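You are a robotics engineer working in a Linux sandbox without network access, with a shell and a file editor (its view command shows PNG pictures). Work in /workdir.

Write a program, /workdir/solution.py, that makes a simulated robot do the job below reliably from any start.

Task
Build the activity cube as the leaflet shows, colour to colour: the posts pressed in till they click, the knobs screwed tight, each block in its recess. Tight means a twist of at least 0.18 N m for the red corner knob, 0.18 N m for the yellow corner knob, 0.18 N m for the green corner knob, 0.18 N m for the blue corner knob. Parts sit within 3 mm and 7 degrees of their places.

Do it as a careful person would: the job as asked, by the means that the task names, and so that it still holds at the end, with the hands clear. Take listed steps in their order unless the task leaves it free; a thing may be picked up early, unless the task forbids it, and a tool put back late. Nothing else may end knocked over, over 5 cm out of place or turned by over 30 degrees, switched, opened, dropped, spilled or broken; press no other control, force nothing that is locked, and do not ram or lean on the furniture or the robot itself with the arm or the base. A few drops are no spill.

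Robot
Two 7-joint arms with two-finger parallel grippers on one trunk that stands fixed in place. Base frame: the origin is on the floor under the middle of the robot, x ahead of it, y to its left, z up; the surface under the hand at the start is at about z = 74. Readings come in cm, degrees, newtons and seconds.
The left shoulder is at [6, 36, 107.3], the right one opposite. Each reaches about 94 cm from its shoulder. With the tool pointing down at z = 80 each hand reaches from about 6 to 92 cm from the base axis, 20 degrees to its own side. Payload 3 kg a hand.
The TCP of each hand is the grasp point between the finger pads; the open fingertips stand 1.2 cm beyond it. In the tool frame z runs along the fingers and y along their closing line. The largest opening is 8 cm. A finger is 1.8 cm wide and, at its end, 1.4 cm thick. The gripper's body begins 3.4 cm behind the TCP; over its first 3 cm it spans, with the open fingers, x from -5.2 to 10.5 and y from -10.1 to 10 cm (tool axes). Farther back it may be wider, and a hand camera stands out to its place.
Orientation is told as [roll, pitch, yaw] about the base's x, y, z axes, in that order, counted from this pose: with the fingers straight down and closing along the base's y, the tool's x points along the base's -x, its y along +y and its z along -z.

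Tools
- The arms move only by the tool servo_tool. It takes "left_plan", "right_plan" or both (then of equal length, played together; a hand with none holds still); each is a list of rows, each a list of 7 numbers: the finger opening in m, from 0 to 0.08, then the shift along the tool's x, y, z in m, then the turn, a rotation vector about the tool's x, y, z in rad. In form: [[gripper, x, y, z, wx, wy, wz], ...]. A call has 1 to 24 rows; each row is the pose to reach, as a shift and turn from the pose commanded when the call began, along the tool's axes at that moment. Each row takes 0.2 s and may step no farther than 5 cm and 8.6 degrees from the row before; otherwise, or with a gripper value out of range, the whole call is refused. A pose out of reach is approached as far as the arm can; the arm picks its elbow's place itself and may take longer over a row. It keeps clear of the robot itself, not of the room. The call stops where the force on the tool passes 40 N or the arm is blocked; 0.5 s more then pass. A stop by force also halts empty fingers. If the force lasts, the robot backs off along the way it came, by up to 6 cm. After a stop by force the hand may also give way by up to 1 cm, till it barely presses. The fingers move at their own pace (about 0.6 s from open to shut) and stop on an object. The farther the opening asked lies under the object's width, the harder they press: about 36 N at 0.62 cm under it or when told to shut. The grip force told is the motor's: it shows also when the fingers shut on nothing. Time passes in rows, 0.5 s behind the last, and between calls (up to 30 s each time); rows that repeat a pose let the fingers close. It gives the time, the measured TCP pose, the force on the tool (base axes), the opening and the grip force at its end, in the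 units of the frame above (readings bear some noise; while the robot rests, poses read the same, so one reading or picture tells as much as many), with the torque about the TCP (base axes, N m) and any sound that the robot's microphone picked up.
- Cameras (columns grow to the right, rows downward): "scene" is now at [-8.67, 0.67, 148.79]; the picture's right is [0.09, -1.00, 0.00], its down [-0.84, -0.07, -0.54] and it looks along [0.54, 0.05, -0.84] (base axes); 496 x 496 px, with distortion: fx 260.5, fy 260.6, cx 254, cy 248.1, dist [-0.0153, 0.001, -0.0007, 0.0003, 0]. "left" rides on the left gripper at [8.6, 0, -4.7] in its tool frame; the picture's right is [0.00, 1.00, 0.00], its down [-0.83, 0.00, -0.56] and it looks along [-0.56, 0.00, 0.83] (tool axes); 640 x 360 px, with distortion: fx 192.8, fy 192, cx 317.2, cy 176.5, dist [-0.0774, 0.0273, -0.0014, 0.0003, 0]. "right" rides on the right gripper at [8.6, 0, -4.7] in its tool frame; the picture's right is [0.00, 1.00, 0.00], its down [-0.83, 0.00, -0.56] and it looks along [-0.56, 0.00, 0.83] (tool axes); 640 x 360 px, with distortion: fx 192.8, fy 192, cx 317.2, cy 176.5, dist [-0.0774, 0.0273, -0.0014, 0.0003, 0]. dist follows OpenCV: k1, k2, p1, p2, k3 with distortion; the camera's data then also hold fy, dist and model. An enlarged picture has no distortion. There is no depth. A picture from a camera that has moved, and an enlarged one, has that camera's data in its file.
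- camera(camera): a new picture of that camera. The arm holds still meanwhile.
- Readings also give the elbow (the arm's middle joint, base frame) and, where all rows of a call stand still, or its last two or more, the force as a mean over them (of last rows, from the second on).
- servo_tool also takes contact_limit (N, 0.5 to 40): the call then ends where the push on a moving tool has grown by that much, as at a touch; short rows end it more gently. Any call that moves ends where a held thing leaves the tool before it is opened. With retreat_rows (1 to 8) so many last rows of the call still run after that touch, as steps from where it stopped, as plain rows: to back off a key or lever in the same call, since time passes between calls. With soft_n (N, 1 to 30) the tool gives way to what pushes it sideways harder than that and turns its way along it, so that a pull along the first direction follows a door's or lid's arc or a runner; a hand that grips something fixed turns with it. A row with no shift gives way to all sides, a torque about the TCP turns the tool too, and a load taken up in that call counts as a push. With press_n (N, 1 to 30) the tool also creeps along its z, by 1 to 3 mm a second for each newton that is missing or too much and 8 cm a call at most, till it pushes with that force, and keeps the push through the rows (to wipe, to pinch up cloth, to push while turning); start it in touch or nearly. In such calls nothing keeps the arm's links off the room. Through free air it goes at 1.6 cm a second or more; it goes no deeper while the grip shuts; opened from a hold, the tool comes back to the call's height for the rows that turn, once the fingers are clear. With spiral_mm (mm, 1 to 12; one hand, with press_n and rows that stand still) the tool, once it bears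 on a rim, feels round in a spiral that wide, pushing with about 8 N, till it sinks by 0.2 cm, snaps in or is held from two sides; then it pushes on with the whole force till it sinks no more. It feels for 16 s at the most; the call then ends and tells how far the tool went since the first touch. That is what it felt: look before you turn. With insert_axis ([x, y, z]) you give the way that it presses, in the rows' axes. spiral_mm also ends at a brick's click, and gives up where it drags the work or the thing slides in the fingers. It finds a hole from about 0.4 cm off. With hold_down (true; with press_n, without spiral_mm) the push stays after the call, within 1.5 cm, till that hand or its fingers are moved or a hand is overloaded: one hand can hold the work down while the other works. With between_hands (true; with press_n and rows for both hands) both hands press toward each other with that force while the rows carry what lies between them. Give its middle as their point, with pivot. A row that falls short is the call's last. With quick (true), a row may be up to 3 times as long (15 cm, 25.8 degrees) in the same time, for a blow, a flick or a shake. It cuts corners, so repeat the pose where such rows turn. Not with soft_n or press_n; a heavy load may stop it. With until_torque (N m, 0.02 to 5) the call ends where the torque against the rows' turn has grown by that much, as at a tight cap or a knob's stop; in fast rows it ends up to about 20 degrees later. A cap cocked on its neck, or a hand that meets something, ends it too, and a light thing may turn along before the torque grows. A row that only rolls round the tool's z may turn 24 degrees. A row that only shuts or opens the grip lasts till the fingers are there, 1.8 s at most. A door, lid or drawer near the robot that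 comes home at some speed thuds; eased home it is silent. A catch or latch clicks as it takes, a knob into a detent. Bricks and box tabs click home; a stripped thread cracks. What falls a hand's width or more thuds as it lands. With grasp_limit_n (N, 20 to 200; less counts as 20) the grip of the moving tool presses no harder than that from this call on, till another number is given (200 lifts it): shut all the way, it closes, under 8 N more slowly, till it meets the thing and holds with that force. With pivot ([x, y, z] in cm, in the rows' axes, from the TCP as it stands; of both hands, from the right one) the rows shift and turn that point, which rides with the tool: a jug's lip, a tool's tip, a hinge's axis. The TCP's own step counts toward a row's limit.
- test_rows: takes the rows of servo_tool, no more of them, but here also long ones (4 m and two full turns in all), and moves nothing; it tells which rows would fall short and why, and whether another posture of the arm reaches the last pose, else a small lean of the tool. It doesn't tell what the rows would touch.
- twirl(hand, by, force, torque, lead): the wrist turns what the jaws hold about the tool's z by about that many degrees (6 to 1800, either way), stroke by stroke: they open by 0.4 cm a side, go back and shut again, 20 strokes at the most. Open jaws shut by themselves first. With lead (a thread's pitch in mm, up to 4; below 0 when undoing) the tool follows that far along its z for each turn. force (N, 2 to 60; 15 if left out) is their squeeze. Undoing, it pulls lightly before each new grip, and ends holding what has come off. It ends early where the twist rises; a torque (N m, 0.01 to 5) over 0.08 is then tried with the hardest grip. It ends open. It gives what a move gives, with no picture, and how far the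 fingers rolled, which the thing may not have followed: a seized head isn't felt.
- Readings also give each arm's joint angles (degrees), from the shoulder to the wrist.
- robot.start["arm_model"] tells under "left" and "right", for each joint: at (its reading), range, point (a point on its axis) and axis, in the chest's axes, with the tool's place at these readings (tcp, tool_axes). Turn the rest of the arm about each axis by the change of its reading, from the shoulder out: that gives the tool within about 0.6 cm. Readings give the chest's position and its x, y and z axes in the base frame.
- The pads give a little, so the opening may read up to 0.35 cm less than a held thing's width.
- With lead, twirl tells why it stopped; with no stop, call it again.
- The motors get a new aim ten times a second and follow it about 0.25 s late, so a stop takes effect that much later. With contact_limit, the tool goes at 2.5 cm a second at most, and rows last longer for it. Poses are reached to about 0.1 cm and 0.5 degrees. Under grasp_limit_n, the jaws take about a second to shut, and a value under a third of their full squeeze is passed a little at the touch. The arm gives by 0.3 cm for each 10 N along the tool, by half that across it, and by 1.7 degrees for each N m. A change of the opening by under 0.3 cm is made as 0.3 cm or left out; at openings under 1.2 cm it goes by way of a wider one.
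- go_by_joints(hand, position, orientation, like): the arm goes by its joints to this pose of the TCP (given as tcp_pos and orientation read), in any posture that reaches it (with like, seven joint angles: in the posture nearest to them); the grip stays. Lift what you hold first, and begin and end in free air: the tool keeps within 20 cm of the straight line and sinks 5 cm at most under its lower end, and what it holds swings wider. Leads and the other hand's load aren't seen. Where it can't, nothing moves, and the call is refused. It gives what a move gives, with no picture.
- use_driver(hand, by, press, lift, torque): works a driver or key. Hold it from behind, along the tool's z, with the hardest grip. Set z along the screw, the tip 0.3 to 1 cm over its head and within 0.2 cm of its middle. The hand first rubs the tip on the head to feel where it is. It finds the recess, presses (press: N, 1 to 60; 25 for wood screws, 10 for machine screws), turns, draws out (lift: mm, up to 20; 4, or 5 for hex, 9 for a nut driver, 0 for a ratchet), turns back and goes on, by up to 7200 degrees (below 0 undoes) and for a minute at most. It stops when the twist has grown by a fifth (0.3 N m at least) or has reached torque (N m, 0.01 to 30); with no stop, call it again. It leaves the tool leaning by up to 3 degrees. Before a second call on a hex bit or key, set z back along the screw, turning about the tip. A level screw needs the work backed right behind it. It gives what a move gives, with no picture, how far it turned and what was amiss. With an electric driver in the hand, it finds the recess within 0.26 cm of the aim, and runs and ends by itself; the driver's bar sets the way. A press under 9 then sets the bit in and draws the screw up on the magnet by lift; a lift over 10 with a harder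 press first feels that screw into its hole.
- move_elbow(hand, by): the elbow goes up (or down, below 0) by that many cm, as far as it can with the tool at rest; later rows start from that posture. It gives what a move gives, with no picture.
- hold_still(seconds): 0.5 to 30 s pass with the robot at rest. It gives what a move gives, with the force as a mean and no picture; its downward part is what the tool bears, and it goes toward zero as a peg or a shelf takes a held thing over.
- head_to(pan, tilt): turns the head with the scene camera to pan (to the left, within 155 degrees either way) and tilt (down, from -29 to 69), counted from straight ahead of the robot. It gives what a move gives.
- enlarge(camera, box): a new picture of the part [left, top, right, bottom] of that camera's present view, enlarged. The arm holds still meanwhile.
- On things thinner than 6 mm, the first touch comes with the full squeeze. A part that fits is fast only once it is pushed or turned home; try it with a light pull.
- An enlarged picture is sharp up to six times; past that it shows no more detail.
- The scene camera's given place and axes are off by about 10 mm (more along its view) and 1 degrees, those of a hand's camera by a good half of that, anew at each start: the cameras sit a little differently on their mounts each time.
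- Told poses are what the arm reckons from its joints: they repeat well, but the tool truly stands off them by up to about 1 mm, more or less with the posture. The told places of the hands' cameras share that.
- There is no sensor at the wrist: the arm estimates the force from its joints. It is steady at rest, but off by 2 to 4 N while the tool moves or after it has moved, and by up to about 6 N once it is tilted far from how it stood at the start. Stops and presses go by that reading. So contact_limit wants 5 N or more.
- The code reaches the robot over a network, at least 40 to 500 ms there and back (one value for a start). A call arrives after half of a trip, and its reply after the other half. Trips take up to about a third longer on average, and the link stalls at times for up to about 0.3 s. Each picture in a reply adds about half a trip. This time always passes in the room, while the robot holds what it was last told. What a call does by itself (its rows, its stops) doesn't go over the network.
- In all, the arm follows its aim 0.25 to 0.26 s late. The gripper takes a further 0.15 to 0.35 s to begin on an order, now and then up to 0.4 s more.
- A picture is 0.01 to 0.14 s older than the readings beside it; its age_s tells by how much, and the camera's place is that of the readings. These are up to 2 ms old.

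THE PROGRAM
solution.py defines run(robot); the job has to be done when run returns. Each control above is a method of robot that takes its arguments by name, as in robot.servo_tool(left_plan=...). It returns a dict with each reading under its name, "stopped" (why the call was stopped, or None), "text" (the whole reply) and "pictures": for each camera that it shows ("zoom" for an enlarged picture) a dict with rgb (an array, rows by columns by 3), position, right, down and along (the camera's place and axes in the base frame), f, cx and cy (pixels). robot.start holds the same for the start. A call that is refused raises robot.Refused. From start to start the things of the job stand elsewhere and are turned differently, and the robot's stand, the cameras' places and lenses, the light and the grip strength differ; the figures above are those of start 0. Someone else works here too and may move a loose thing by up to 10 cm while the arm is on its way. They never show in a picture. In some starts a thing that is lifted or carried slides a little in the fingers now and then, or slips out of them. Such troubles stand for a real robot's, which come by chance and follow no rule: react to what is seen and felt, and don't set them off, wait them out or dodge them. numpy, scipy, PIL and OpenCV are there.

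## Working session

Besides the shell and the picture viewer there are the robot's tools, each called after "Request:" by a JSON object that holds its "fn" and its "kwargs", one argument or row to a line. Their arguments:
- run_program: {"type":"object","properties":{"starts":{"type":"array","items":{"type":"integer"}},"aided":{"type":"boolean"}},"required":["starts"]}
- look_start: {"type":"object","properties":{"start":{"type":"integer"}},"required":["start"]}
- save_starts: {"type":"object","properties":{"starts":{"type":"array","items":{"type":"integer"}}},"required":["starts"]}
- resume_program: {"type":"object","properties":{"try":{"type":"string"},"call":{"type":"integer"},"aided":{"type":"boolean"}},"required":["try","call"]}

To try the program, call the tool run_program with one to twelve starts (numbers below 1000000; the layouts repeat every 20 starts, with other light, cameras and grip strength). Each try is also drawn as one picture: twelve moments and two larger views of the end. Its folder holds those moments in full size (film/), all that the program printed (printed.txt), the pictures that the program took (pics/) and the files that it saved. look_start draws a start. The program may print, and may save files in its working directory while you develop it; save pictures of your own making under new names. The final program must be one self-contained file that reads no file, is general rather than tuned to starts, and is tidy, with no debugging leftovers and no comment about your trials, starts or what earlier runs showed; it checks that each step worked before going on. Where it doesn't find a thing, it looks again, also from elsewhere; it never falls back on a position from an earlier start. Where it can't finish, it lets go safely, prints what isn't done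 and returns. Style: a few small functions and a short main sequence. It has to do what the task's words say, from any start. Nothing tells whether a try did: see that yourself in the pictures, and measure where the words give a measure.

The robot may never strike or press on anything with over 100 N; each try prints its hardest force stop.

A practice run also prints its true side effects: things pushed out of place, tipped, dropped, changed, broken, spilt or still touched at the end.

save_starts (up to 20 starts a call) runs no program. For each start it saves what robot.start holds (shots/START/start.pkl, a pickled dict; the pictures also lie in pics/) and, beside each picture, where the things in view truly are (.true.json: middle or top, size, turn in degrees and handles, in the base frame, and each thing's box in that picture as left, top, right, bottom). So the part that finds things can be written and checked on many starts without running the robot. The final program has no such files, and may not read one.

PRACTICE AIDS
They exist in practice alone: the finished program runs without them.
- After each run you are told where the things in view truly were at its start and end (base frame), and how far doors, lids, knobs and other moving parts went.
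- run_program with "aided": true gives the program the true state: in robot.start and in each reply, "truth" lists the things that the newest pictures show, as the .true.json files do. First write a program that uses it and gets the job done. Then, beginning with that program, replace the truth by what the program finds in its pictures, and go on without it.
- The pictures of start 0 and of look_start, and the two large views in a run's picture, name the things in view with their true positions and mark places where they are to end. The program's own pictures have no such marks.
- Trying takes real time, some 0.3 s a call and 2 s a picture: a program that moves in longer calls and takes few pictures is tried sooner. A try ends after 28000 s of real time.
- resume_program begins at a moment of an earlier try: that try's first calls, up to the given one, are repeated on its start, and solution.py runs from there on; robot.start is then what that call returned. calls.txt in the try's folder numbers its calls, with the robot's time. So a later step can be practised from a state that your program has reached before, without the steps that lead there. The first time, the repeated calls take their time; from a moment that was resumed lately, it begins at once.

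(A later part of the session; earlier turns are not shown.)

Request:
{"fn": "run_program", "kwargs": {
  "starts": [70,71,72,73,74,75,76,77,78,79,80,81]
}}

```text
start 70: the program ran to its end; ended at 1800 s after 635 calls; force stops 0; side effects: none; picture: runs/038_start70/film.png
truly, at the start (base frame, cm): cube base middle [62.5, 0.7, 75.0], turned -90.0 degrees; orange sun panel middle [64.6, -21.3, 78.6], turned -90.0 degrees; purple star panel middle [52.2, -21.3, 78.6], turned -90.0 degrees; teal raindrop panel middle [70.8, -21.3, 78.6], turned -90.0 degrees; pink heart panel middle [58.4, -21.3, 78.6], turned -90.0 degrees; cube lid middle [65.0, 27.2, 76.4], turned -90.0 degrees; red round block middle [51.1, 24.3, 75.9], turned -90.0 degrees; blue square block middle [51.1, 35.9, 75.9], turned -90.0 degrees; green triangle block middle [50.9, 30.6, 75.9], turned -60.0 degrees; yellow hexagon block middle [51.1, 18.5, 75.9], turned -90.0 degrees; red corner post middle [58.4, -31.8, 80.4], turned -90.0 degrees; red corner knob middle [64.6, -37.6, 75.4], turned -135.0 degrees; yellow corner post middle [70.8, -31.8, 80.4], turned -90.0 degrees; yellow corner knob middle [52.2, -37.6, 75.4], turned -135.0 degrees; green corner post middle [52.2, -31.8, 80.4], turned -90.0 degrees; green corner knob middle [70.8, -37.6, 75.4], turned -135.0 degrees
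truly, at the end (base frame, cm): cube base middle [62.2, 0.6, 75.0], turned -89.0 degrees; orange sun panel middle [55.3, 0.6, 80.2], turned -89.0 degrees; purple star panel middle [62.1, -6.2, 80.2], turned -179.0 degrees; teal raindrop panel middle [69.0, 0.6, 80.2], turned -89.0 degrees; pink heart panel middle [62.1, 7.4, 80.2], turned -180.0 degrees; cube lid middle [62.1, 0.5, 86.5], turned -89.0 degrees; red round block middle [57.1, 0.4, 86.6], turned -9.0 degrees; blue square block middle [62.2, -4.5, 86.6], turned -89.0 degrees; green triangle block middle [66.6, 0.1, 86.6], turned 61.0 degrees; yellow hexagon block middle [62.1, 5.5, 86.6], turned -28.0 degrees; red corner post middle [55.3, 7.3, 80.9], turned -89.0 degrees; red corner knob middle [55.3, 7.3, 86.9], turned -150.0 degrees; yellow corner post middle [55.4, -6.3, 80.9], turned -89.0 degrees; yellow corner knob middle [55.4, -6.3, 86.9], turned -153.0 degrees; green corner post middle [69.0, -6.2, 80.9], turned -89.0 degrees; green corner knob middle [69.0, -6.2, 86.9], turned -149.0 degrees
1641 green block Setback: it is no longer where it was
cpu 37

start 71: the program ran to its end; ended at 1744 s after 628 calls; force stops 0; side effects: none; picture: runs/038_start71/film.png
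truly, at the start (base frame, cm): cube base middle [66.1, 5.0, 75.0], turned -91.0 degrees; orange sun panel middle [68.1, -17.8, 78.6], turned -90.0 degrees; purple star panel middle [55.7, -17.8, 78.6], turned -90.0 degrees; teal raindrop panel middle [74.3, -17.7, 78.6], turned -90.0 degrees; pink heart panel middle [61.9, -17.8, 78.6], turned -90.0 degrees; cube lid middle [68.6, 30.8, 76.4], turned -90.0 degrees; red round block middle [54.7, 27.9, 75.9], turned -90.0 degrees; blue square block middle [54.7, 39.5, 75.9], turned -90.0 degrees; green triangle block middle [54.4, 34.1, 75.9], turned -60.0 degrees; yellow hexagon block middle [54.7, 22.1, 75.9], turned -90.0 degrees; red corner post middle [61.9, -28.3, 80.4], turned -90.0 degrees; red corner knob middle [68.1, -34.1, 75.4], turned -135.0 degrees; yellow corner post middle [74.3, -28.2, 80.4], turned -90.0 degrees; yellow corner knob middle [55.7, -34.1, 75.4], turned -135.0 degrees; green corner post middle [55.7, -28.3, 80.4], turned -90.0 degrees; green corner knob middle [74.3, -34.0, 75.4], turned -135.0 degrees
truly, at the end (base frame, cm): cube base middle [59.6, 4.8, 75.0], turned -92.0 degrees; orange sun panel middle [52.7, 5.0, 80.2], turned -92.0 degrees; purple star panel middle [59.3, -2.0, 80.2], turned 178.0 degrees; teal raindrop panel middle [66.4, 4.5, 80.2], turned -92.0 degrees; pink heart panel middle [59.8, 11.6, 80.2], turned 178.0 degrees; cube lid middle [59.6, 4.8, 86.5], turned -92.0 degrees; red round block middle [54.7, 5.0, 86.6], turned -4.0 degrees; blue square block middle [59.5, -0.2, 86.6], turned -92.0 degrees; green triangle block middle [64.1, 5.1, 86.6], turned -62.0 degrees; yellow hexagon block middle [59.8, 9.7, 86.6], turned -92.0 degrees; red corner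 post middle [53.0, 11.8, 80.9], turned -92.0 degrees; red corner knob middle [53.0, 11.8, 86.9], turned -151.0 degrees; yellow corner post middle [52.5, -1.8, 80.9], turned -92.0 degrees; yellow corner knob middle [52.5, -1.8, 86.9], turned -146.0 degrees; green corner post middle [66.1, -2.3, 80.9], turned -92.0 degrees; green corner knob middle [66.1, -2.3, 86.9], turned -156.0 degrees
267 red post Setback: it slipped out of the fingers
cpu 36

start 72: the program ran to its end; ended at 1921 s after 626 calls; force stops 0; side effects: none; picture: runs/038_start72/film.png
truly, at the start (base frame, cm): cube base middle [51.9, -2.8, 75.0], turned -90.0 degrees; orange sun panel middle [53.9, -24.8, 78.6], turned -90.0 degrees; purple star panel middle [41.5, -24.8, 78.6], turned -90.0 degrees; teal raindrop panel middle [60.1, -24.8, 78.6], turned -90.0 degrees; pink heart panel middle [47.7, -24.8, 78.6], turned -90.0 degrees; cube lid middle [54.4, 23.7, 76.4], turned -90.0 degrees; red round block middle [40.5, 20.8, 75.9], turned -90.0 degrees; blue square block middle [40.5, 32.4, 75.9], turned -90.0 degrees; green triangle block middle [40.3, 27.1, 75.9], turned -60.0 degrees; yellow hexagon block middle [40.5, 15.0, 75.9], turned -90.0 degrees; red corner post middle [47.7, -35.3, 80.4], turned -90.0 degrees; red corner knob middle [53.9, -41.1, 75.4], turned -135.0 degrees; yellow corner post middle [60.1, -35.3, 80.4], turned -90.0 degrees; yellow corner knob middle [41.5, -41.1, 75.4], turned -135.0 degrees; green corner post middle [41.5, -35.3, 80.4], turned -90.0 degrees; green corner knob middle [60.1, -41.1, 75.4], turned -135.0 degrees
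truly, at the end (base frame, cm): cube base middle [51.8, -2.9, 75.0], turned -91.0 degrees; orange sun panel middle [45.1, -2.7, 80.2], turned -91.0 degrees; purple star panel middle [51.7, -9.7, 80.2], turned 179.0 degrees; teal raindrop panel middle [58.6, -3.1, 80.2], turned -91.0 degrees; pink heart panel middle [51.9, 3.9, 80.2], turned 179.0 degrees; cube lid middle [51.8, -2.9, 86.5], turned -91.0 degrees; red round block middle [46.8, -2.8, 86.6], turned -8.0 degrees; blue square block middle [51.8, -7.8, 86.6], turned -91.0 degrees; green triangle block middle [56.2, -2.6, 86.6], turned -61.0 degrees; yellow hexagon block middle [51.9, 2.1, 86.6], turned -31.0 degrees; red corner post middle [45.1, 4.0, 80.9], turned -91.0 degrees; red corner knob middle [45.1, 4.0, 86.9], turned -153.0 degrees; yellow corner post middle [44.9, -9.6, 80.9], turned -91.0 degrees; yellow corner knob middle [44.9, -9.6, 86.9], turned -152.0 degrees; green corner post middle [58.5, -9.8, 80.9], turned -91.0 degrees; green corner knob middle [58.5, -9.8, 86.9], turned -153.0 degrees
cpu 36

start 73: the program ran to its end; ended at 1656 s after 654 calls; force stops 0; side effects: none; picture: runs/038_start73/film.png
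truly, at the start (base frame, cm): cube base middle [61.5, 8.9, 75.0], turned -96.0 degrees; orange sun panel middle [64.6, -14.2, 78.6], turned -90.0 degrees; purple star panel middle [52.2, -14.2, 78.6], turned -90.0 degrees; teal raindrop panel middle [70.8, -14.2, 78.6], turned -90.0 degrees; pink heart panel middle [58.4, -14.2, 78.6], turned -90.0 degrees; cube lid middle [64.7, 35.6, 76.4], turned -88.0 degrees; red round block middle [50.8, 32.3, 75.9], turned -88.0 degrees; blue square block middle [50.5, 43.9, 75.9], turned -88.0 degrees; green triangle block middle [50.4, 38.6, 75.9], turned -58.0 degrees; yellow hexagon block middle [51.0, 26.5, 75.9], turned -88.0 degrees; red corner post middle [58.4, -24.7, 80.4], turned -90.0 degrees; red corner knob middle [64.6, -30.5, 75.4], turned -135.0 degrees; yellow corner post middle [70.8, -24.7, 80.4], turned -90.0 degrees; yellow corner knob middle [52.2, -30.5, 75.4], turned -135.0 degrees; green corner post middle [52.2, -24.7, 80.4], turned -90.0 degrees; green corner knob middle [70.8, -30.5, 75.4], turned -135.0 degrees
truly, at the end (base frame, cm): cube base middle [56.6, 9.2, 75.0], turned -97.0 degrees; orange sun panel middle [49.9, 10.0, 80.2], turned -97.0 degrees; purple star panel middle [55.8, 2.5, 80.2], turned 173.0 degrees; teal raindrop panel middle [63.3, 8.4, 80.2], turned -97.0 degrees; pink heart panel middle [57.4, 16.0, 80.2], turned 173.0 degrees; cube lid middle [56.5, 9.2, 86.5], turned -97.0 degrees; red round block middle [51.6, 9.8, 86.6], turned -12.0 degrees; blue square block middle [55.9, 4.2, 86.6], turned -97.0 degrees; green triangle block middle [60.9, 8.3, 86.6], turned 53.0 degrees; yellow hexagon block middle [57.0, 14.2, 86.6], turned -37.0 degrees; red corner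 post middle [50.6, 16.7, 80.9], turned -97.0 degrees; red corner knob middle [50.6, 16.7, 86.9], turned -149.0 degrees; yellow corner post middle [49.0, 3.2, 80.9], turned -96.0 degrees; yellow corner knob middle [49.0, 3.2, 86.9], turned -155.0 degrees; green corner post middle [62.6, 1.7, 80.9], turned -97.0 degrees; green corner knob middle [62.6, 1.7, 86.9], turned -146.0 degrees
cpu 37

start 74: the program ran to its end; ended at 1821 s after 653 calls; force stops 0; side effects: none; picture: runs/038_start74/film.png
truly, at the start (base frame, cm): cube base middle [59.0, 4.3, 75.0], turned -90.0 degrees; orange sun panel middle [61.0, -17.8, 78.6], turned -90.0 degrees; purple star panel middle [48.6, -17.8, 78.6], turned -90.0 degrees; teal raindrop panel middle [67.2, -17.8, 78.6], turned -90.0 degrees; pink heart panel middle [54.8, -17.8, 78.6], turned -90.0 degrees; cube lid middle [61.5, 30.8, 76.4], turned -90.0 degrees; red round block middle [47.6, 27.9, 75.9], turned -90.0 degrees; blue square block middle [47.6, 39.5, 75.9], turned -90.0 degrees; green triangle block middle [47.3, 34.1, 75.9], turned -60.0 degrees; yellow hexagon block middle [47.6, 22.1, 75.9], turned -90.0 degrees; red corner post middle [54.8, -28.3, 80.4], turned -90.0 degrees; red corner knob middle [61.0, -34.1, 75.4], turned -135.0 degrees; yellow corner post middle [67.2, -28.3, 80.4], turned -90.0 degrees; yellow corner knob middle [48.6, -34.1, 75.4], turned -135.0 degrees; green corner post middle [48.6, -28.3, 80.4], turned -90.0 degrees; green corner knob middle [67.2, -34.1, 75.4], turned -135.0 degrees
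truly, at the end (base frame, cm): cube base middle [59.2, 4.4, 75.0], turned -90.0 degrees; orange sun panel middle [52.5, 4.4, 80.2], turned -90.0 degrees; purple star panel middle [59.1, -2.4, 80.2], turned -180.0 degrees; teal raindrop panel middle [66.1, 4.3, 80.2], turned -90.0 degrees; pink heart panel middle [59.3, 11.2, 80.2], turned 180.0 degrees; cube lid middle [59.1, 4.3, 86.5], turned -90.0 degrees; red round block middle [54.2, 4.4, 86.6], turned 0.0 degrees; blue square block middle [59.0, -0.7, 86.6], turned -90.0 degrees; green triangle block middle [63.5, 4.7, 86.6], turned -60.0 degrees; yellow hexagon block middle [59.1, 9.3, 86.6], turned -30.0 degrees; red corner post middle [52.4, 11.2, 80.9], turned -90.0 degrees; red corner knob middle [52.4, 11.2, 86.9], turned -161.0 degrees; yellow corner post middle [52.4, -2.4, 80.9], turned -90.0 degrees; yellow corner knob middle [52.4, -2.4, 86.9], turned -142.0 degrees; green corner post middle [66.0, -2.4, 80.9], turned -90.0 degrees; green corner knob middle [66.0, -2.4, 86.9], turned -145.0 degrees
302 pink panel Setback: it slipped out of the fingers
cpu 38

start 75: the program ran to its end; ended at 1630 s after 649 calls; force stops 0; side effects: none; picture: runs/038_start75/film.png
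truly, at the start (base frame, cm): cube base middle [59.0, 11.3, 75.0], turned -90.0 degrees; orange sun panel middle [61.0, -10.7, 78.6], turned -90.0 degrees; purple star panel middle [48.6, -10.7, 78.6], turned -90.0 degrees; teal raindrop panel middle [67.2, -10.7, 78.6], turned -90.0 degrees; pink heart panel middle [54.8, -10.7, 78.6], turned -90.0 degrees; cube lid middle [61.5, 37.8, 76.4], turned -90.0 degrees; red round block middle [47.6, 34.9, 75.9], turned -90.0 degrees; blue square block middle [47.6, 46.5, 75.9], turned -90.0 degrees; green triangle block middle [47.3, 41.2, 75.9], turned -60.0 degrees; yellow hexagon block middle [47.6, 29.1, 75.9], turned -90.0 degrees; red corner post middle [54.8, -21.2, 80.4], turned -90.0 degrees; red corner knob middle [61.0, -27.0, 75.4], turned -135.0 degrees; yellow corner post middle [67.2, -21.2, 80.4], turned -90.0 degrees; yellow corner knob middle [48.6, -27.0, 75.4], turned -135.0 degrees; green corner post middle [48.6, -21.2, 80.4], turned -90.0 degrees; green corner knob middle [67.2, -27.0, 75.4], turned -135.0 degrees
truly, at the end (base frame, cm): cube base middle [54.4, 11.2, 75.0], turned -91.0 degrees; orange sun panel middle [47.5, 11.4, 80.2], turned -91.0 degrees; purple star panel middle [54.3, 4.5, 80.2], turned 179.0 degrees; teal raindrop panel middle [61.2, 11.1, 80.2], turned -91.0 degrees; pink heart panel middle [54.4, 18.1, 80.2], turned 179.0 degrees; cube lid middle [54.4, 11.3, 86.5], turned -91.0 degrees; red round block middle [49.4, 11.4, 86.6], turned 22.0 degrees; blue square block middle [54.4, 6.3, 86.6], turned -91.0 degrees; green triangle block middle [58.8, 11.7, 86.6], turned -61.0 degrees; yellow hexagon block middle [54.5, 16.4, 86.6], turned -31.0 degrees; red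 corner post middle [47.7, 18.2, 80.9], turned -91.0 degrees; red corner knob middle [47.7, 18.2, 86.9], turned -144.0 degrees; yellow corner post middle [47.4, 4.6, 80.9], turned -91.0 degrees; yellow corner knob middle [47.4, 4.6, 86.9], turned -141.0 degrees; green corner post middle [61.0, 4.3, 80.9], turned -91.0 degrees; green corner knob middle [61.0, 4.3, 86.9], turned -148.0 degrees
323 teal panel Setback: it slipped out of the fingers
336 teal panel Setback: it slipped out of the fingers
cpu 36

start 76: the program ran to its end; ended at 1783 s after 627 calls; force stops 0; side effects: none; picture: runs/038_start76/film.png
truly, at the start (base frame, cm): cube base middle [62.1, 1.2, 75.0], turned -93.0 degrees; orange sun panel middle [64.5, -21.3, 78.6], turned -90.0 degrees; purple star panel middle [52.1, -21.3, 78.6], turned -90.0 degrees; teal raindrop panel middle [70.7, -21.3, 78.6], turned -90.0 degrees; pink heart panel middle [58.3, -21.3, 78.6], turned -90.0 degrees; cube lid middle [65.0, 27.2, 76.4], turned -90.0 degrees; red round block middle [51.1, 24.3, 75.9], turned -90.0 degrees; blue square block middle [51.1, 35.9, 75.9], turned -90.0 degrees; green triangle block middle [50.9, 30.6, 75.9], turned -60.0 degrees; yellow hexagon block middle [51.1, 18.5, 75.9], turned -90.0 degrees; red corner post middle [58.3, -31.8, 80.4], turned -90.0 degrees; red corner knob middle [64.5, -37.6, 75.4], turned -135.0 degrees; yellow corner post middle [70.7, -31.8, 80.4], turned -90.0 degrees; yellow corner knob middle [52.1, -37.6, 75.4], turned -135.0 degrees; green corner post middle [52.1, -31.8, 80.4], turned -90.0 degrees; green corner knob middle [70.7, -37.6, 75.4], turned -135.0 degrees
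truly, at the end (base frame, cm): cube base middle [61.8, 1.2, 75.0], turned -93.0 degrees; orange sun panel middle [55.0, 1.6, 80.2], turned -93.0 degrees; purple star panel middle [61.4, -5.5, 80.2], turned 177.0 degrees; teal raindrop panel middle [68.6, 0.8, 80.2], turned -93.0 degrees; pink heart panel middle [62.2, 8.0, 80.2], turned 177.0 degrees; cube lid middle [61.9, 1.3, 86.5], turned -93.0 degrees; red round block middle [56.8, 1.5, 86.6], turned -6.0 degrees; blue square block middle [61.7, -3.7, 86.6], turned -93.0 degrees; green triangle block middle [66.3, 1.5, 86.6], turned -63.0 degrees; yellow hexagon block middle [62.1, 6.2, 86.6], turned -93.0 degrees; red corner post middle [55.3, 8.4, 80.9], turned -93.0 degrees; red corner knob middle [55.3, 8.4, 86.9], turned -152.0 degrees; yellow corner post middle [54.6, -5.2, 80.9], turned -93.0 degrees; yellow corner knob middle [54.6, -5.2, 86.9], turned -158.0 degrees; green corner post middle [68.2, -5.9, 80.9], turned -93.0 degrees; green corner knob middle [68.2, -5.9, 86.9], turned -166.0 degrees
cpu 35

start 77: the program ran to its end; ended at 2052 s after 666 calls; force stops 0; side effects: none; picture: runs/038_start77/film.png
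truly, at the start (base frame, cm): cube base middle [62.5, 7.8, 75.0], turned -90.0 degrees; orange sun panel middle [64.6, -14.2, 78.6], turned -90.0 degrees; purple star panel middle [52.2, -14.2, 78.6], turned -90.0 degrees; teal raindrop panel middle [70.8, -14.2, 78.6], turned -90.0 degrees; pink heart panel middle [58.4, -14.2, 78.6], turned -90.0 degrees; cube lid middle [64.4, 34.9, 76.4], turned -90.0 degrees; red round block middle [50.5, 31.8, 75.9], turned -90.0 degrees; blue square block middle [50.4, 43.4, 75.9], turned -90.0 degrees; green triangle block middle [50.2, 38.1, 75.9], turned -60.0 degrees; yellow hexagon block middle [50.5, 26.0, 75.9], turned -90.0 degrees; red corner post middle [58.4, -24.7, 80.4], turned -90.0 degrees; red corner knob middle [64.6, -30.5, 75.4], turned -135.0 degrees; yellow corner post middle [70.8, -24.7, 80.4], turned -90.0 degrees; yellow corner knob middle [52.2, -30.5, 75.4], turned -135.0 degrees; green corner post middle [52.2, -24.7, 80.4], turned -90.0 degrees; green corner knob middle [70.8, -30.5, 75.4], turned -135.0 degrees
truly, at the end (base frame, cm): cube base middle [57.2, 7.5, 75.0], turned -93.0 degrees; orange sun panel middle [50.4, 7.8, 80.2], turned -93.0 degrees; purple star panel middle [56.8, 0.7, 80.2], turned 177.0 degrees; teal raindrop panel middle [64.0, 7.2, 80.2], turned -93.0 degrees; pink heart panel middle [57.6, 14.3, 80.2], turned 177.0 degrees; cube lid middle [57.2, 7.4, 86.5], turned -93.0 degrees; red round block middle [52.2, 7.7, 86.6], turned -7.0 degrees; blue square block middle [57.0, 2.5, 86.6], turned -93.0 degrees; green triangle block middle [61.6, 6.7, 86.6], turned 57.0 degrees; yellow hexagon block middle [57.4, 12.4, 86.6], turned -33.0 degrees; red corner post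 middle [50.7, 14.6, 80.9], turned -93.0 degrees; red corner knob middle [50.7, 14.6, 86.9], turned -150.0 degrees; yellow corner post middle [50.1, 1.0, 80.9], turned -93.0 degrees; yellow corner knob middle [50.1, 1.0, 86.9], turned -145.0 degrees; green corner post middle [63.7, 0.3, 80.9], turned -93.0 degrees; green corner knob middle [63.7, 0.3, 86.9], turned -154.0 degrees
cpu 39

start 78: the program ran to its end; ended at 1687 s after 623 calls; force stops 0; side effects: none; picture: runs/038_start78/film.png
truly, at the start (base frame, cm): cube base middle [59.0, 4.2, 75.0], turned -90.0 degrees; orange sun panel middle [61.0, -17.8, 78.6], turned -90.0 degrees; purple star panel middle [48.6, -17.8, 78.6], turned -90.0 degrees; teal raindrop panel middle [67.2, -17.8, 78.6], turned -90.0 degrees; pink heart panel middle [54.8, -17.8, 78.6], turned -90.0 degrees; cube lid middle [61.5, 30.8, 76.4], turned -90.0 degrees; red round block middle [47.6, 27.9, 75.9], turned -90.0 degrees; blue square block middle [47.6, 39.5, 75.9], turned -90.0 degrees; green triangle block middle [47.3, 34.1, 75.9], turned -60.0 degrees; yellow hexagon block middle [47.6, 22.1, 75.9], turned -90.0 degrees; red corner post middle [54.8, -28.3, 80.4], turned -90.0 degrees; red corner knob middle [61.0, -34.1, 75.4], turned -135.0 degrees; yellow corner post middle [67.2, -28.3, 80.4], turned -90.0 degrees; yellow corner knob middle [48.6, -34.1, 75.4], turned -135.0 degrees; green corner post middle [48.6, -28.3, 80.4], turned -90.0 degrees; green corner knob middle [67.2, -34.1, 75.4], turned -135.0 degrees
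truly, at the end (base frame, cm): cube base middle [59.2, 4.3, 75.0], turned -91.0 degrees; orange sun panel middle [52.3, 4.5, 80.2], turned -91.0 degrees; purple star panel middle [59.0, -2.5, 80.2], turned 179.0 degrees; teal raindrop panel middle [65.9, 4.1, 80.2], turned -91.0 degrees; pink heart panel middle [59.4, 11.1, 80.2], turned 179.0 degrees; cube lid middle [59.2, 4.3, 86.5], turned -91.0 degrees; red round block middle [54.3, 4.5, 86.6], turned -2.0 degrees; blue square block middle [59.0, -0.7, 86.6], turned -92.0 degrees; green triangle block middle [63.6, 4.7, 86.6], turned -61.0 degrees; yellow hexagon block middle [59.3, 9.3, 86.6], turned -31.0 degrees; red corner post middle [52.5, 11.2, 80.9], turned -91.0 degrees; red corner knob middle [52.5, 11.2, 86.9], turned -152.0 degrees; yellow corner post middle [52.2, -2.4, 80.9], turned -91.0 degrees; yellow corner knob middle [52.2, -2.4, 86.9], turned -141.0 degrees; green corner post middle [65.8, -2.7, 80.9], turned -91.0 degrees; green corner knob middle [65.8, -2.7, 86.9], turned -148.0 degrees
cpu 35

start 79: the program ran to its end; ended at 1868 s after 626 calls; force stops 0; side effects: none; picture: runs/038_start79/film.png
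truly, at the start (base frame, cm): cube base middle [59.0, 4.3, 75.0], turned -90.0 degrees; orange sun panel middle [61.0, -17.8, 78.6], turned -90.0 degrees; purple star panel middle [48.6, -17.8, 78.6], turned -90.0 degrees; teal raindrop panel middle [67.2, -17.8, 78.6], turned -90.0 degrees; pink heart panel middle [54.8, -17.8, 78.6], turned -90.0 degrees; cube lid middle [61.5, 30.8, 76.4], turned -90.0 degrees; red round block middle [47.6, 27.9, 75.9], turned -90.0 degrees; blue square block middle [47.6, 39.5, 75.9], turned -90.0 degrees; green triangle block middle [47.3, 34.1, 75.9], turned -60.0 degrees; yellow hexagon block middle [47.6, 22.1, 75.9], turned -90.0 degrees; red corner post middle [54.8, -28.3, 80.4], turned -90.0 degrees; red corner knob middle [61.0, -34.1, 75.4], turned -135.0 degrees; yellow corner post middle [67.2, -28.3, 80.4], turned -90.0 degrees; yellow corner knob middle [48.6, -34.1, 75.4], turned -135.0 degrees; green corner post middle [48.6, -28.3, 80.4], turned -90.0 degrees; green corner knob middle [67.2, -34.1, 75.4], turned -135.0 degrees
truly, at the end (base frame, cm): cube base middle [58.4, 3.8, 75.0], turned -90.0 degrees; orange sun panel middle [51.5, 3.8, 80.2], turned -90.0 degrees; purple star panel middle [58.3, -2.9, 80.2], turned 180.0 degrees; teal raindrop panel middle [65.2, 3.8, 80.2], turned -90.0 degrees; pink heart panel middle [58.3, 10.6, 80.2], turned 180.0 degrees; cube lid middle [58.4, 3.8, 86.5], turned -90.0 degrees; red round block middle [53.4, 3.7, 86.6], turned -6.0 degrees; blue square block middle [58.4, -1.2, 86.6], turned -91.0 degrees; green triangle block middle [62.9, 4.2, 86.6], turned -61.0 degrees; yellow hexagon block middle [58.5, 8.8, 86.6], turned -31.0 degrees; red corner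 post middle [51.6, 10.6, 80.9], turned -90.0 degrees; red corner knob middle [51.6, 10.6, 86.9], turned -150.0 degrees; yellow corner post middle [51.6, -3.0, 80.9], turned -90.0 degrees; yellow corner knob middle [51.6, -3.0, 86.9], turned -152.0 degrees; green corner post middle [65.1, -3.0, 80.9], turned -90.0 degrees; green corner knob middle [65.1, -3.0, 86.9], turned -153.0 degrees
cpu 35

start 80: the program ran to its end; ended at 2010 s after 610 calls; force stops 0; side effects: none; picture: runs/038_start80/film.png
truly, at the start (base frame, cm): cube base middle [44.6, 6.8, 75.0], turned -90.0 degrees; orange sun panel middle [46.9, -17.8, 78.6], turned -90.0 degrees; purple star panel middle [34.5, -17.8, 78.6], turned -90.0 degrees; teal raindrop panel middle [53.1, -17.8, 78.6], turned -90.0 degrees; pink heart panel middle [40.7, -17.8, 78.6], turned -90.0 degrees; cube lid middle [47.2, 33.3, 76.4], turned -92.0 degrees; red round block middle [33.2, 30.8, 75.9], turned -92.0 degrees; blue square block middle [33.5, 42.4, 75.9], turned -92.0 degrees; green triangle block middle [33.1, 37.1, 75.9], turned -62.0 degrees; yellow hexagon block middle [33.0, 25.0, 75.9], turned -92.0 degrees; red corner post middle [40.7, -28.3, 80.4], turned -90.0 degrees; red corner knob middle [46.9, -34.1, 75.4], turned -135.0 degrees; yellow corner post middle [53.1, -28.3, 80.4], turned -90.0 degrees; yellow corner knob middle [34.5, -34.1, 75.4], turned -135.0 degrees; green corner post middle [34.5, -28.3, 80.4], turned -90.0 degrees; green corner knob middle [53.1, -34.1, 75.4], turned -135.0 degrees
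truly, at the end (base frame, cm): cube base middle [44.1, 7.0, 75.0], turned -92.0 degrees; orange sun panel middle [37.2, 7.4, 80.2], turned -92.0 degrees; purple star panel middle [43.8, 0.3, 80.2], turned 178.0 degrees; teal raindrop panel middle [50.9, 6.8, 80.2], turned -92.0 degrees; pink heart panel middle [44.3, 13.9, 80.2], turned 178.0 degrees; cube lid middle [44.1, 7.1, 86.5], turned -92.0 degrees; red round block middle [39.1, 7.3, 86.6], turned -10.0 degrees; blue square block middle [43.9, 2.1, 86.6], turned -93.0 degrees; green triangle block middle [48.5, 7.4, 86.6], turned -62.0 degrees; yellow hexagon block middle [44.4, 12.1, 86.6], turned -92.0 degrees; red corner post middle [37.5, 14.1, 80.9], turned -92.0 degrees; red corner knob middle [37.5, 14.1, 86.9], turned -151.0 degrees; yellow corner post middle [37.0, 0.5, 80.9], turned -93.0 degrees; yellow corner knob middle [37.0, 0.5, 86.9], turned -143.0 degrees; green corner post middle [50.6, 0.0, 80.9], turned -92.0 degrees; green corner knob middle [50.6, 0.0, 86.9], turned -142.0 degrees
cpu 34

start 81: the program ran to its end; ended at 1673 s after 629 calls; force stops 0; side effects: none; picture: runs/038_start81/film.png
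truly, at the start (base frame, cm): cube base middle [55.0, 2.1, 75.0], turned -86.0 degrees; orange sun panel middle [56.8, -20.9, 78.6], turned -90.0 degrees; purple star panel middle [44.4, -20.9, 78.6], turned -90.0 degrees; teal raindrop panel middle [63.0, -20.9, 78.6], turned -90.0 degrees; pink heart panel middle [50.6, -20.9, 78.6], turned -90.0 degrees; cube lid middle [57.9, 29.0, 76.4], turned -90.0 degrees; red round block middle [44.0, 26.2, 75.9], turned -90.0 degrees; blue square block middle [44.0, 37.8, 75.9], turned -90.0 degrees; green triangle block middle [43.7, 32.5, 75.9], turned -60.0 degrees; yellow hexagon block middle [43.9, 20.4, 75.9], turned -90.0 degrees; red corner post middle [50.6, -31.4, 80.4], turned -90.0 degrees; red corner knob middle [56.8, -37.2, 75.4], turned -135.0 degrees; yellow corner post middle [63.0, -31.4, 80.4], turned -90.0 degrees; yellow corner knob middle [44.4, -37.2, 75.4], turned -135.0 degrees; green corner post middle [44.4, -31.4, 80.4], turned -90.0 degrees; green corner knob middle [63.0, -37.2, 75.4], turned -135.0 degrees
truly, at the end (base frame, cm): cube base middle [54.8, 2.0, 75.0], turned -85.0 degrees; orange sun panel middle [48.0, 1.6, 80.2], turned -85.0 degrees; purple star panel middle [55.4, -4.7, 80.2], turned -175.0 degrees; teal raindrop panel middle [61.5, 2.6, 80.2], turned -85.0 degrees; pink heart panel middle [54.3, 8.8, 80.2], turned -175.0 degrees; cube lid middle [54.8, 2.1, 86.5], turned -85.0 degrees; red round block middle [49.9, 1.7, 86.6], turned -4.0 degrees; blue square block middle [55.2, -2.8, 86.6], turned -86.0 degrees; green triangle block middle [59.2, 2.9, 86.6], turned -55.0 degrees; yellow hexagon block middle [54.4, 7.1, 86.6], turned -145.0 degrees; red corner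 post middle [47.4, 8.3, 80.9], turned -85.0 degrees; red corner knob middle [47.4, 8.3, 86.9], turned -137.0 degrees; yellow corner post middle [48.6, -5.3, 80.9], turned -85.0 degrees; yellow corner knob middle [48.6, -5.3, 86.9], turned -138.0 degrees; green corner post middle [62.1, -4.2, 80.9], turned -85.0 degrees; green corner knob middle [62.1, -4.2, 86.9], turned -143.0 degrees
cpu 36
```

```bash
cd /workdir && ls runs/038_start71 && cat runs/038_start71/printed.txt | cut -c1-300 | head; for s in 70 71 72 73 74 75 76 77 78 79 80 81; do echo "== $s"; grep -E '^ *[0-9]+ (!!|=  astray|=  insert .* False)' runs/038_start$s/log.txt | cut -c1-160; done
```

```text
calls.txt
film
film.png
log.txt
pics
printed.txt
seen.pkl
solution.py
states.pkl
267 red post Setback: it slipped out of the fingers
cpu 36
== 70
1641 !! Setback: it is no longer where it was
== 71
 267 !! Setback: it slipped out of the fingers
== 72
== 73
== 74
 302 !! Setback: it slipped out of the fingers
== 75
 323 !! Setback: it slipped out of the fingers
 336 !! Setback: it slipped out of the fingers
== 76
== 77
== 78
== 79
== 80
== 81
```

View /workdir/runs/038_start75/film.png

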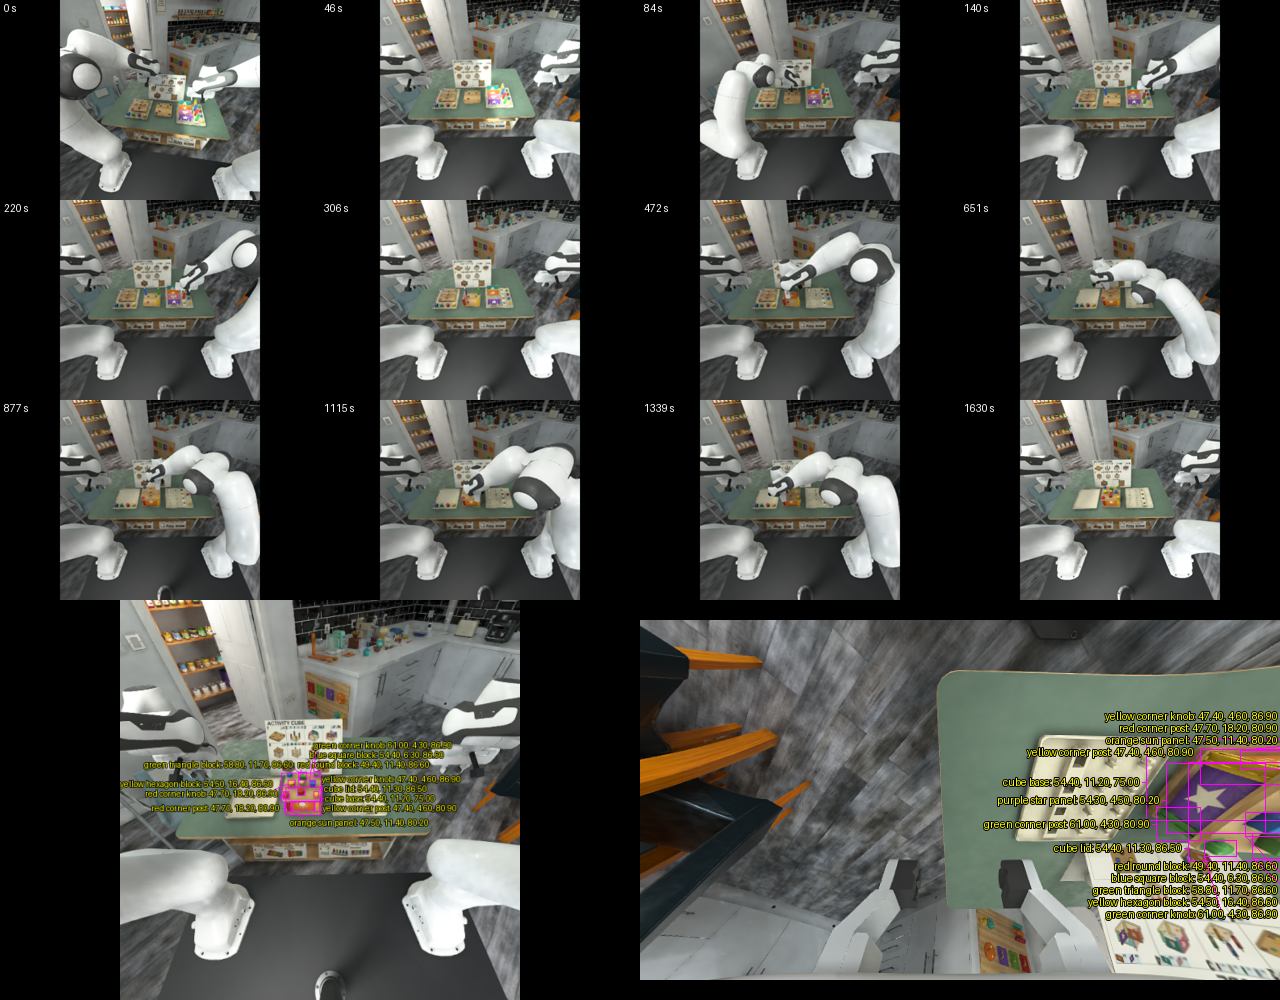

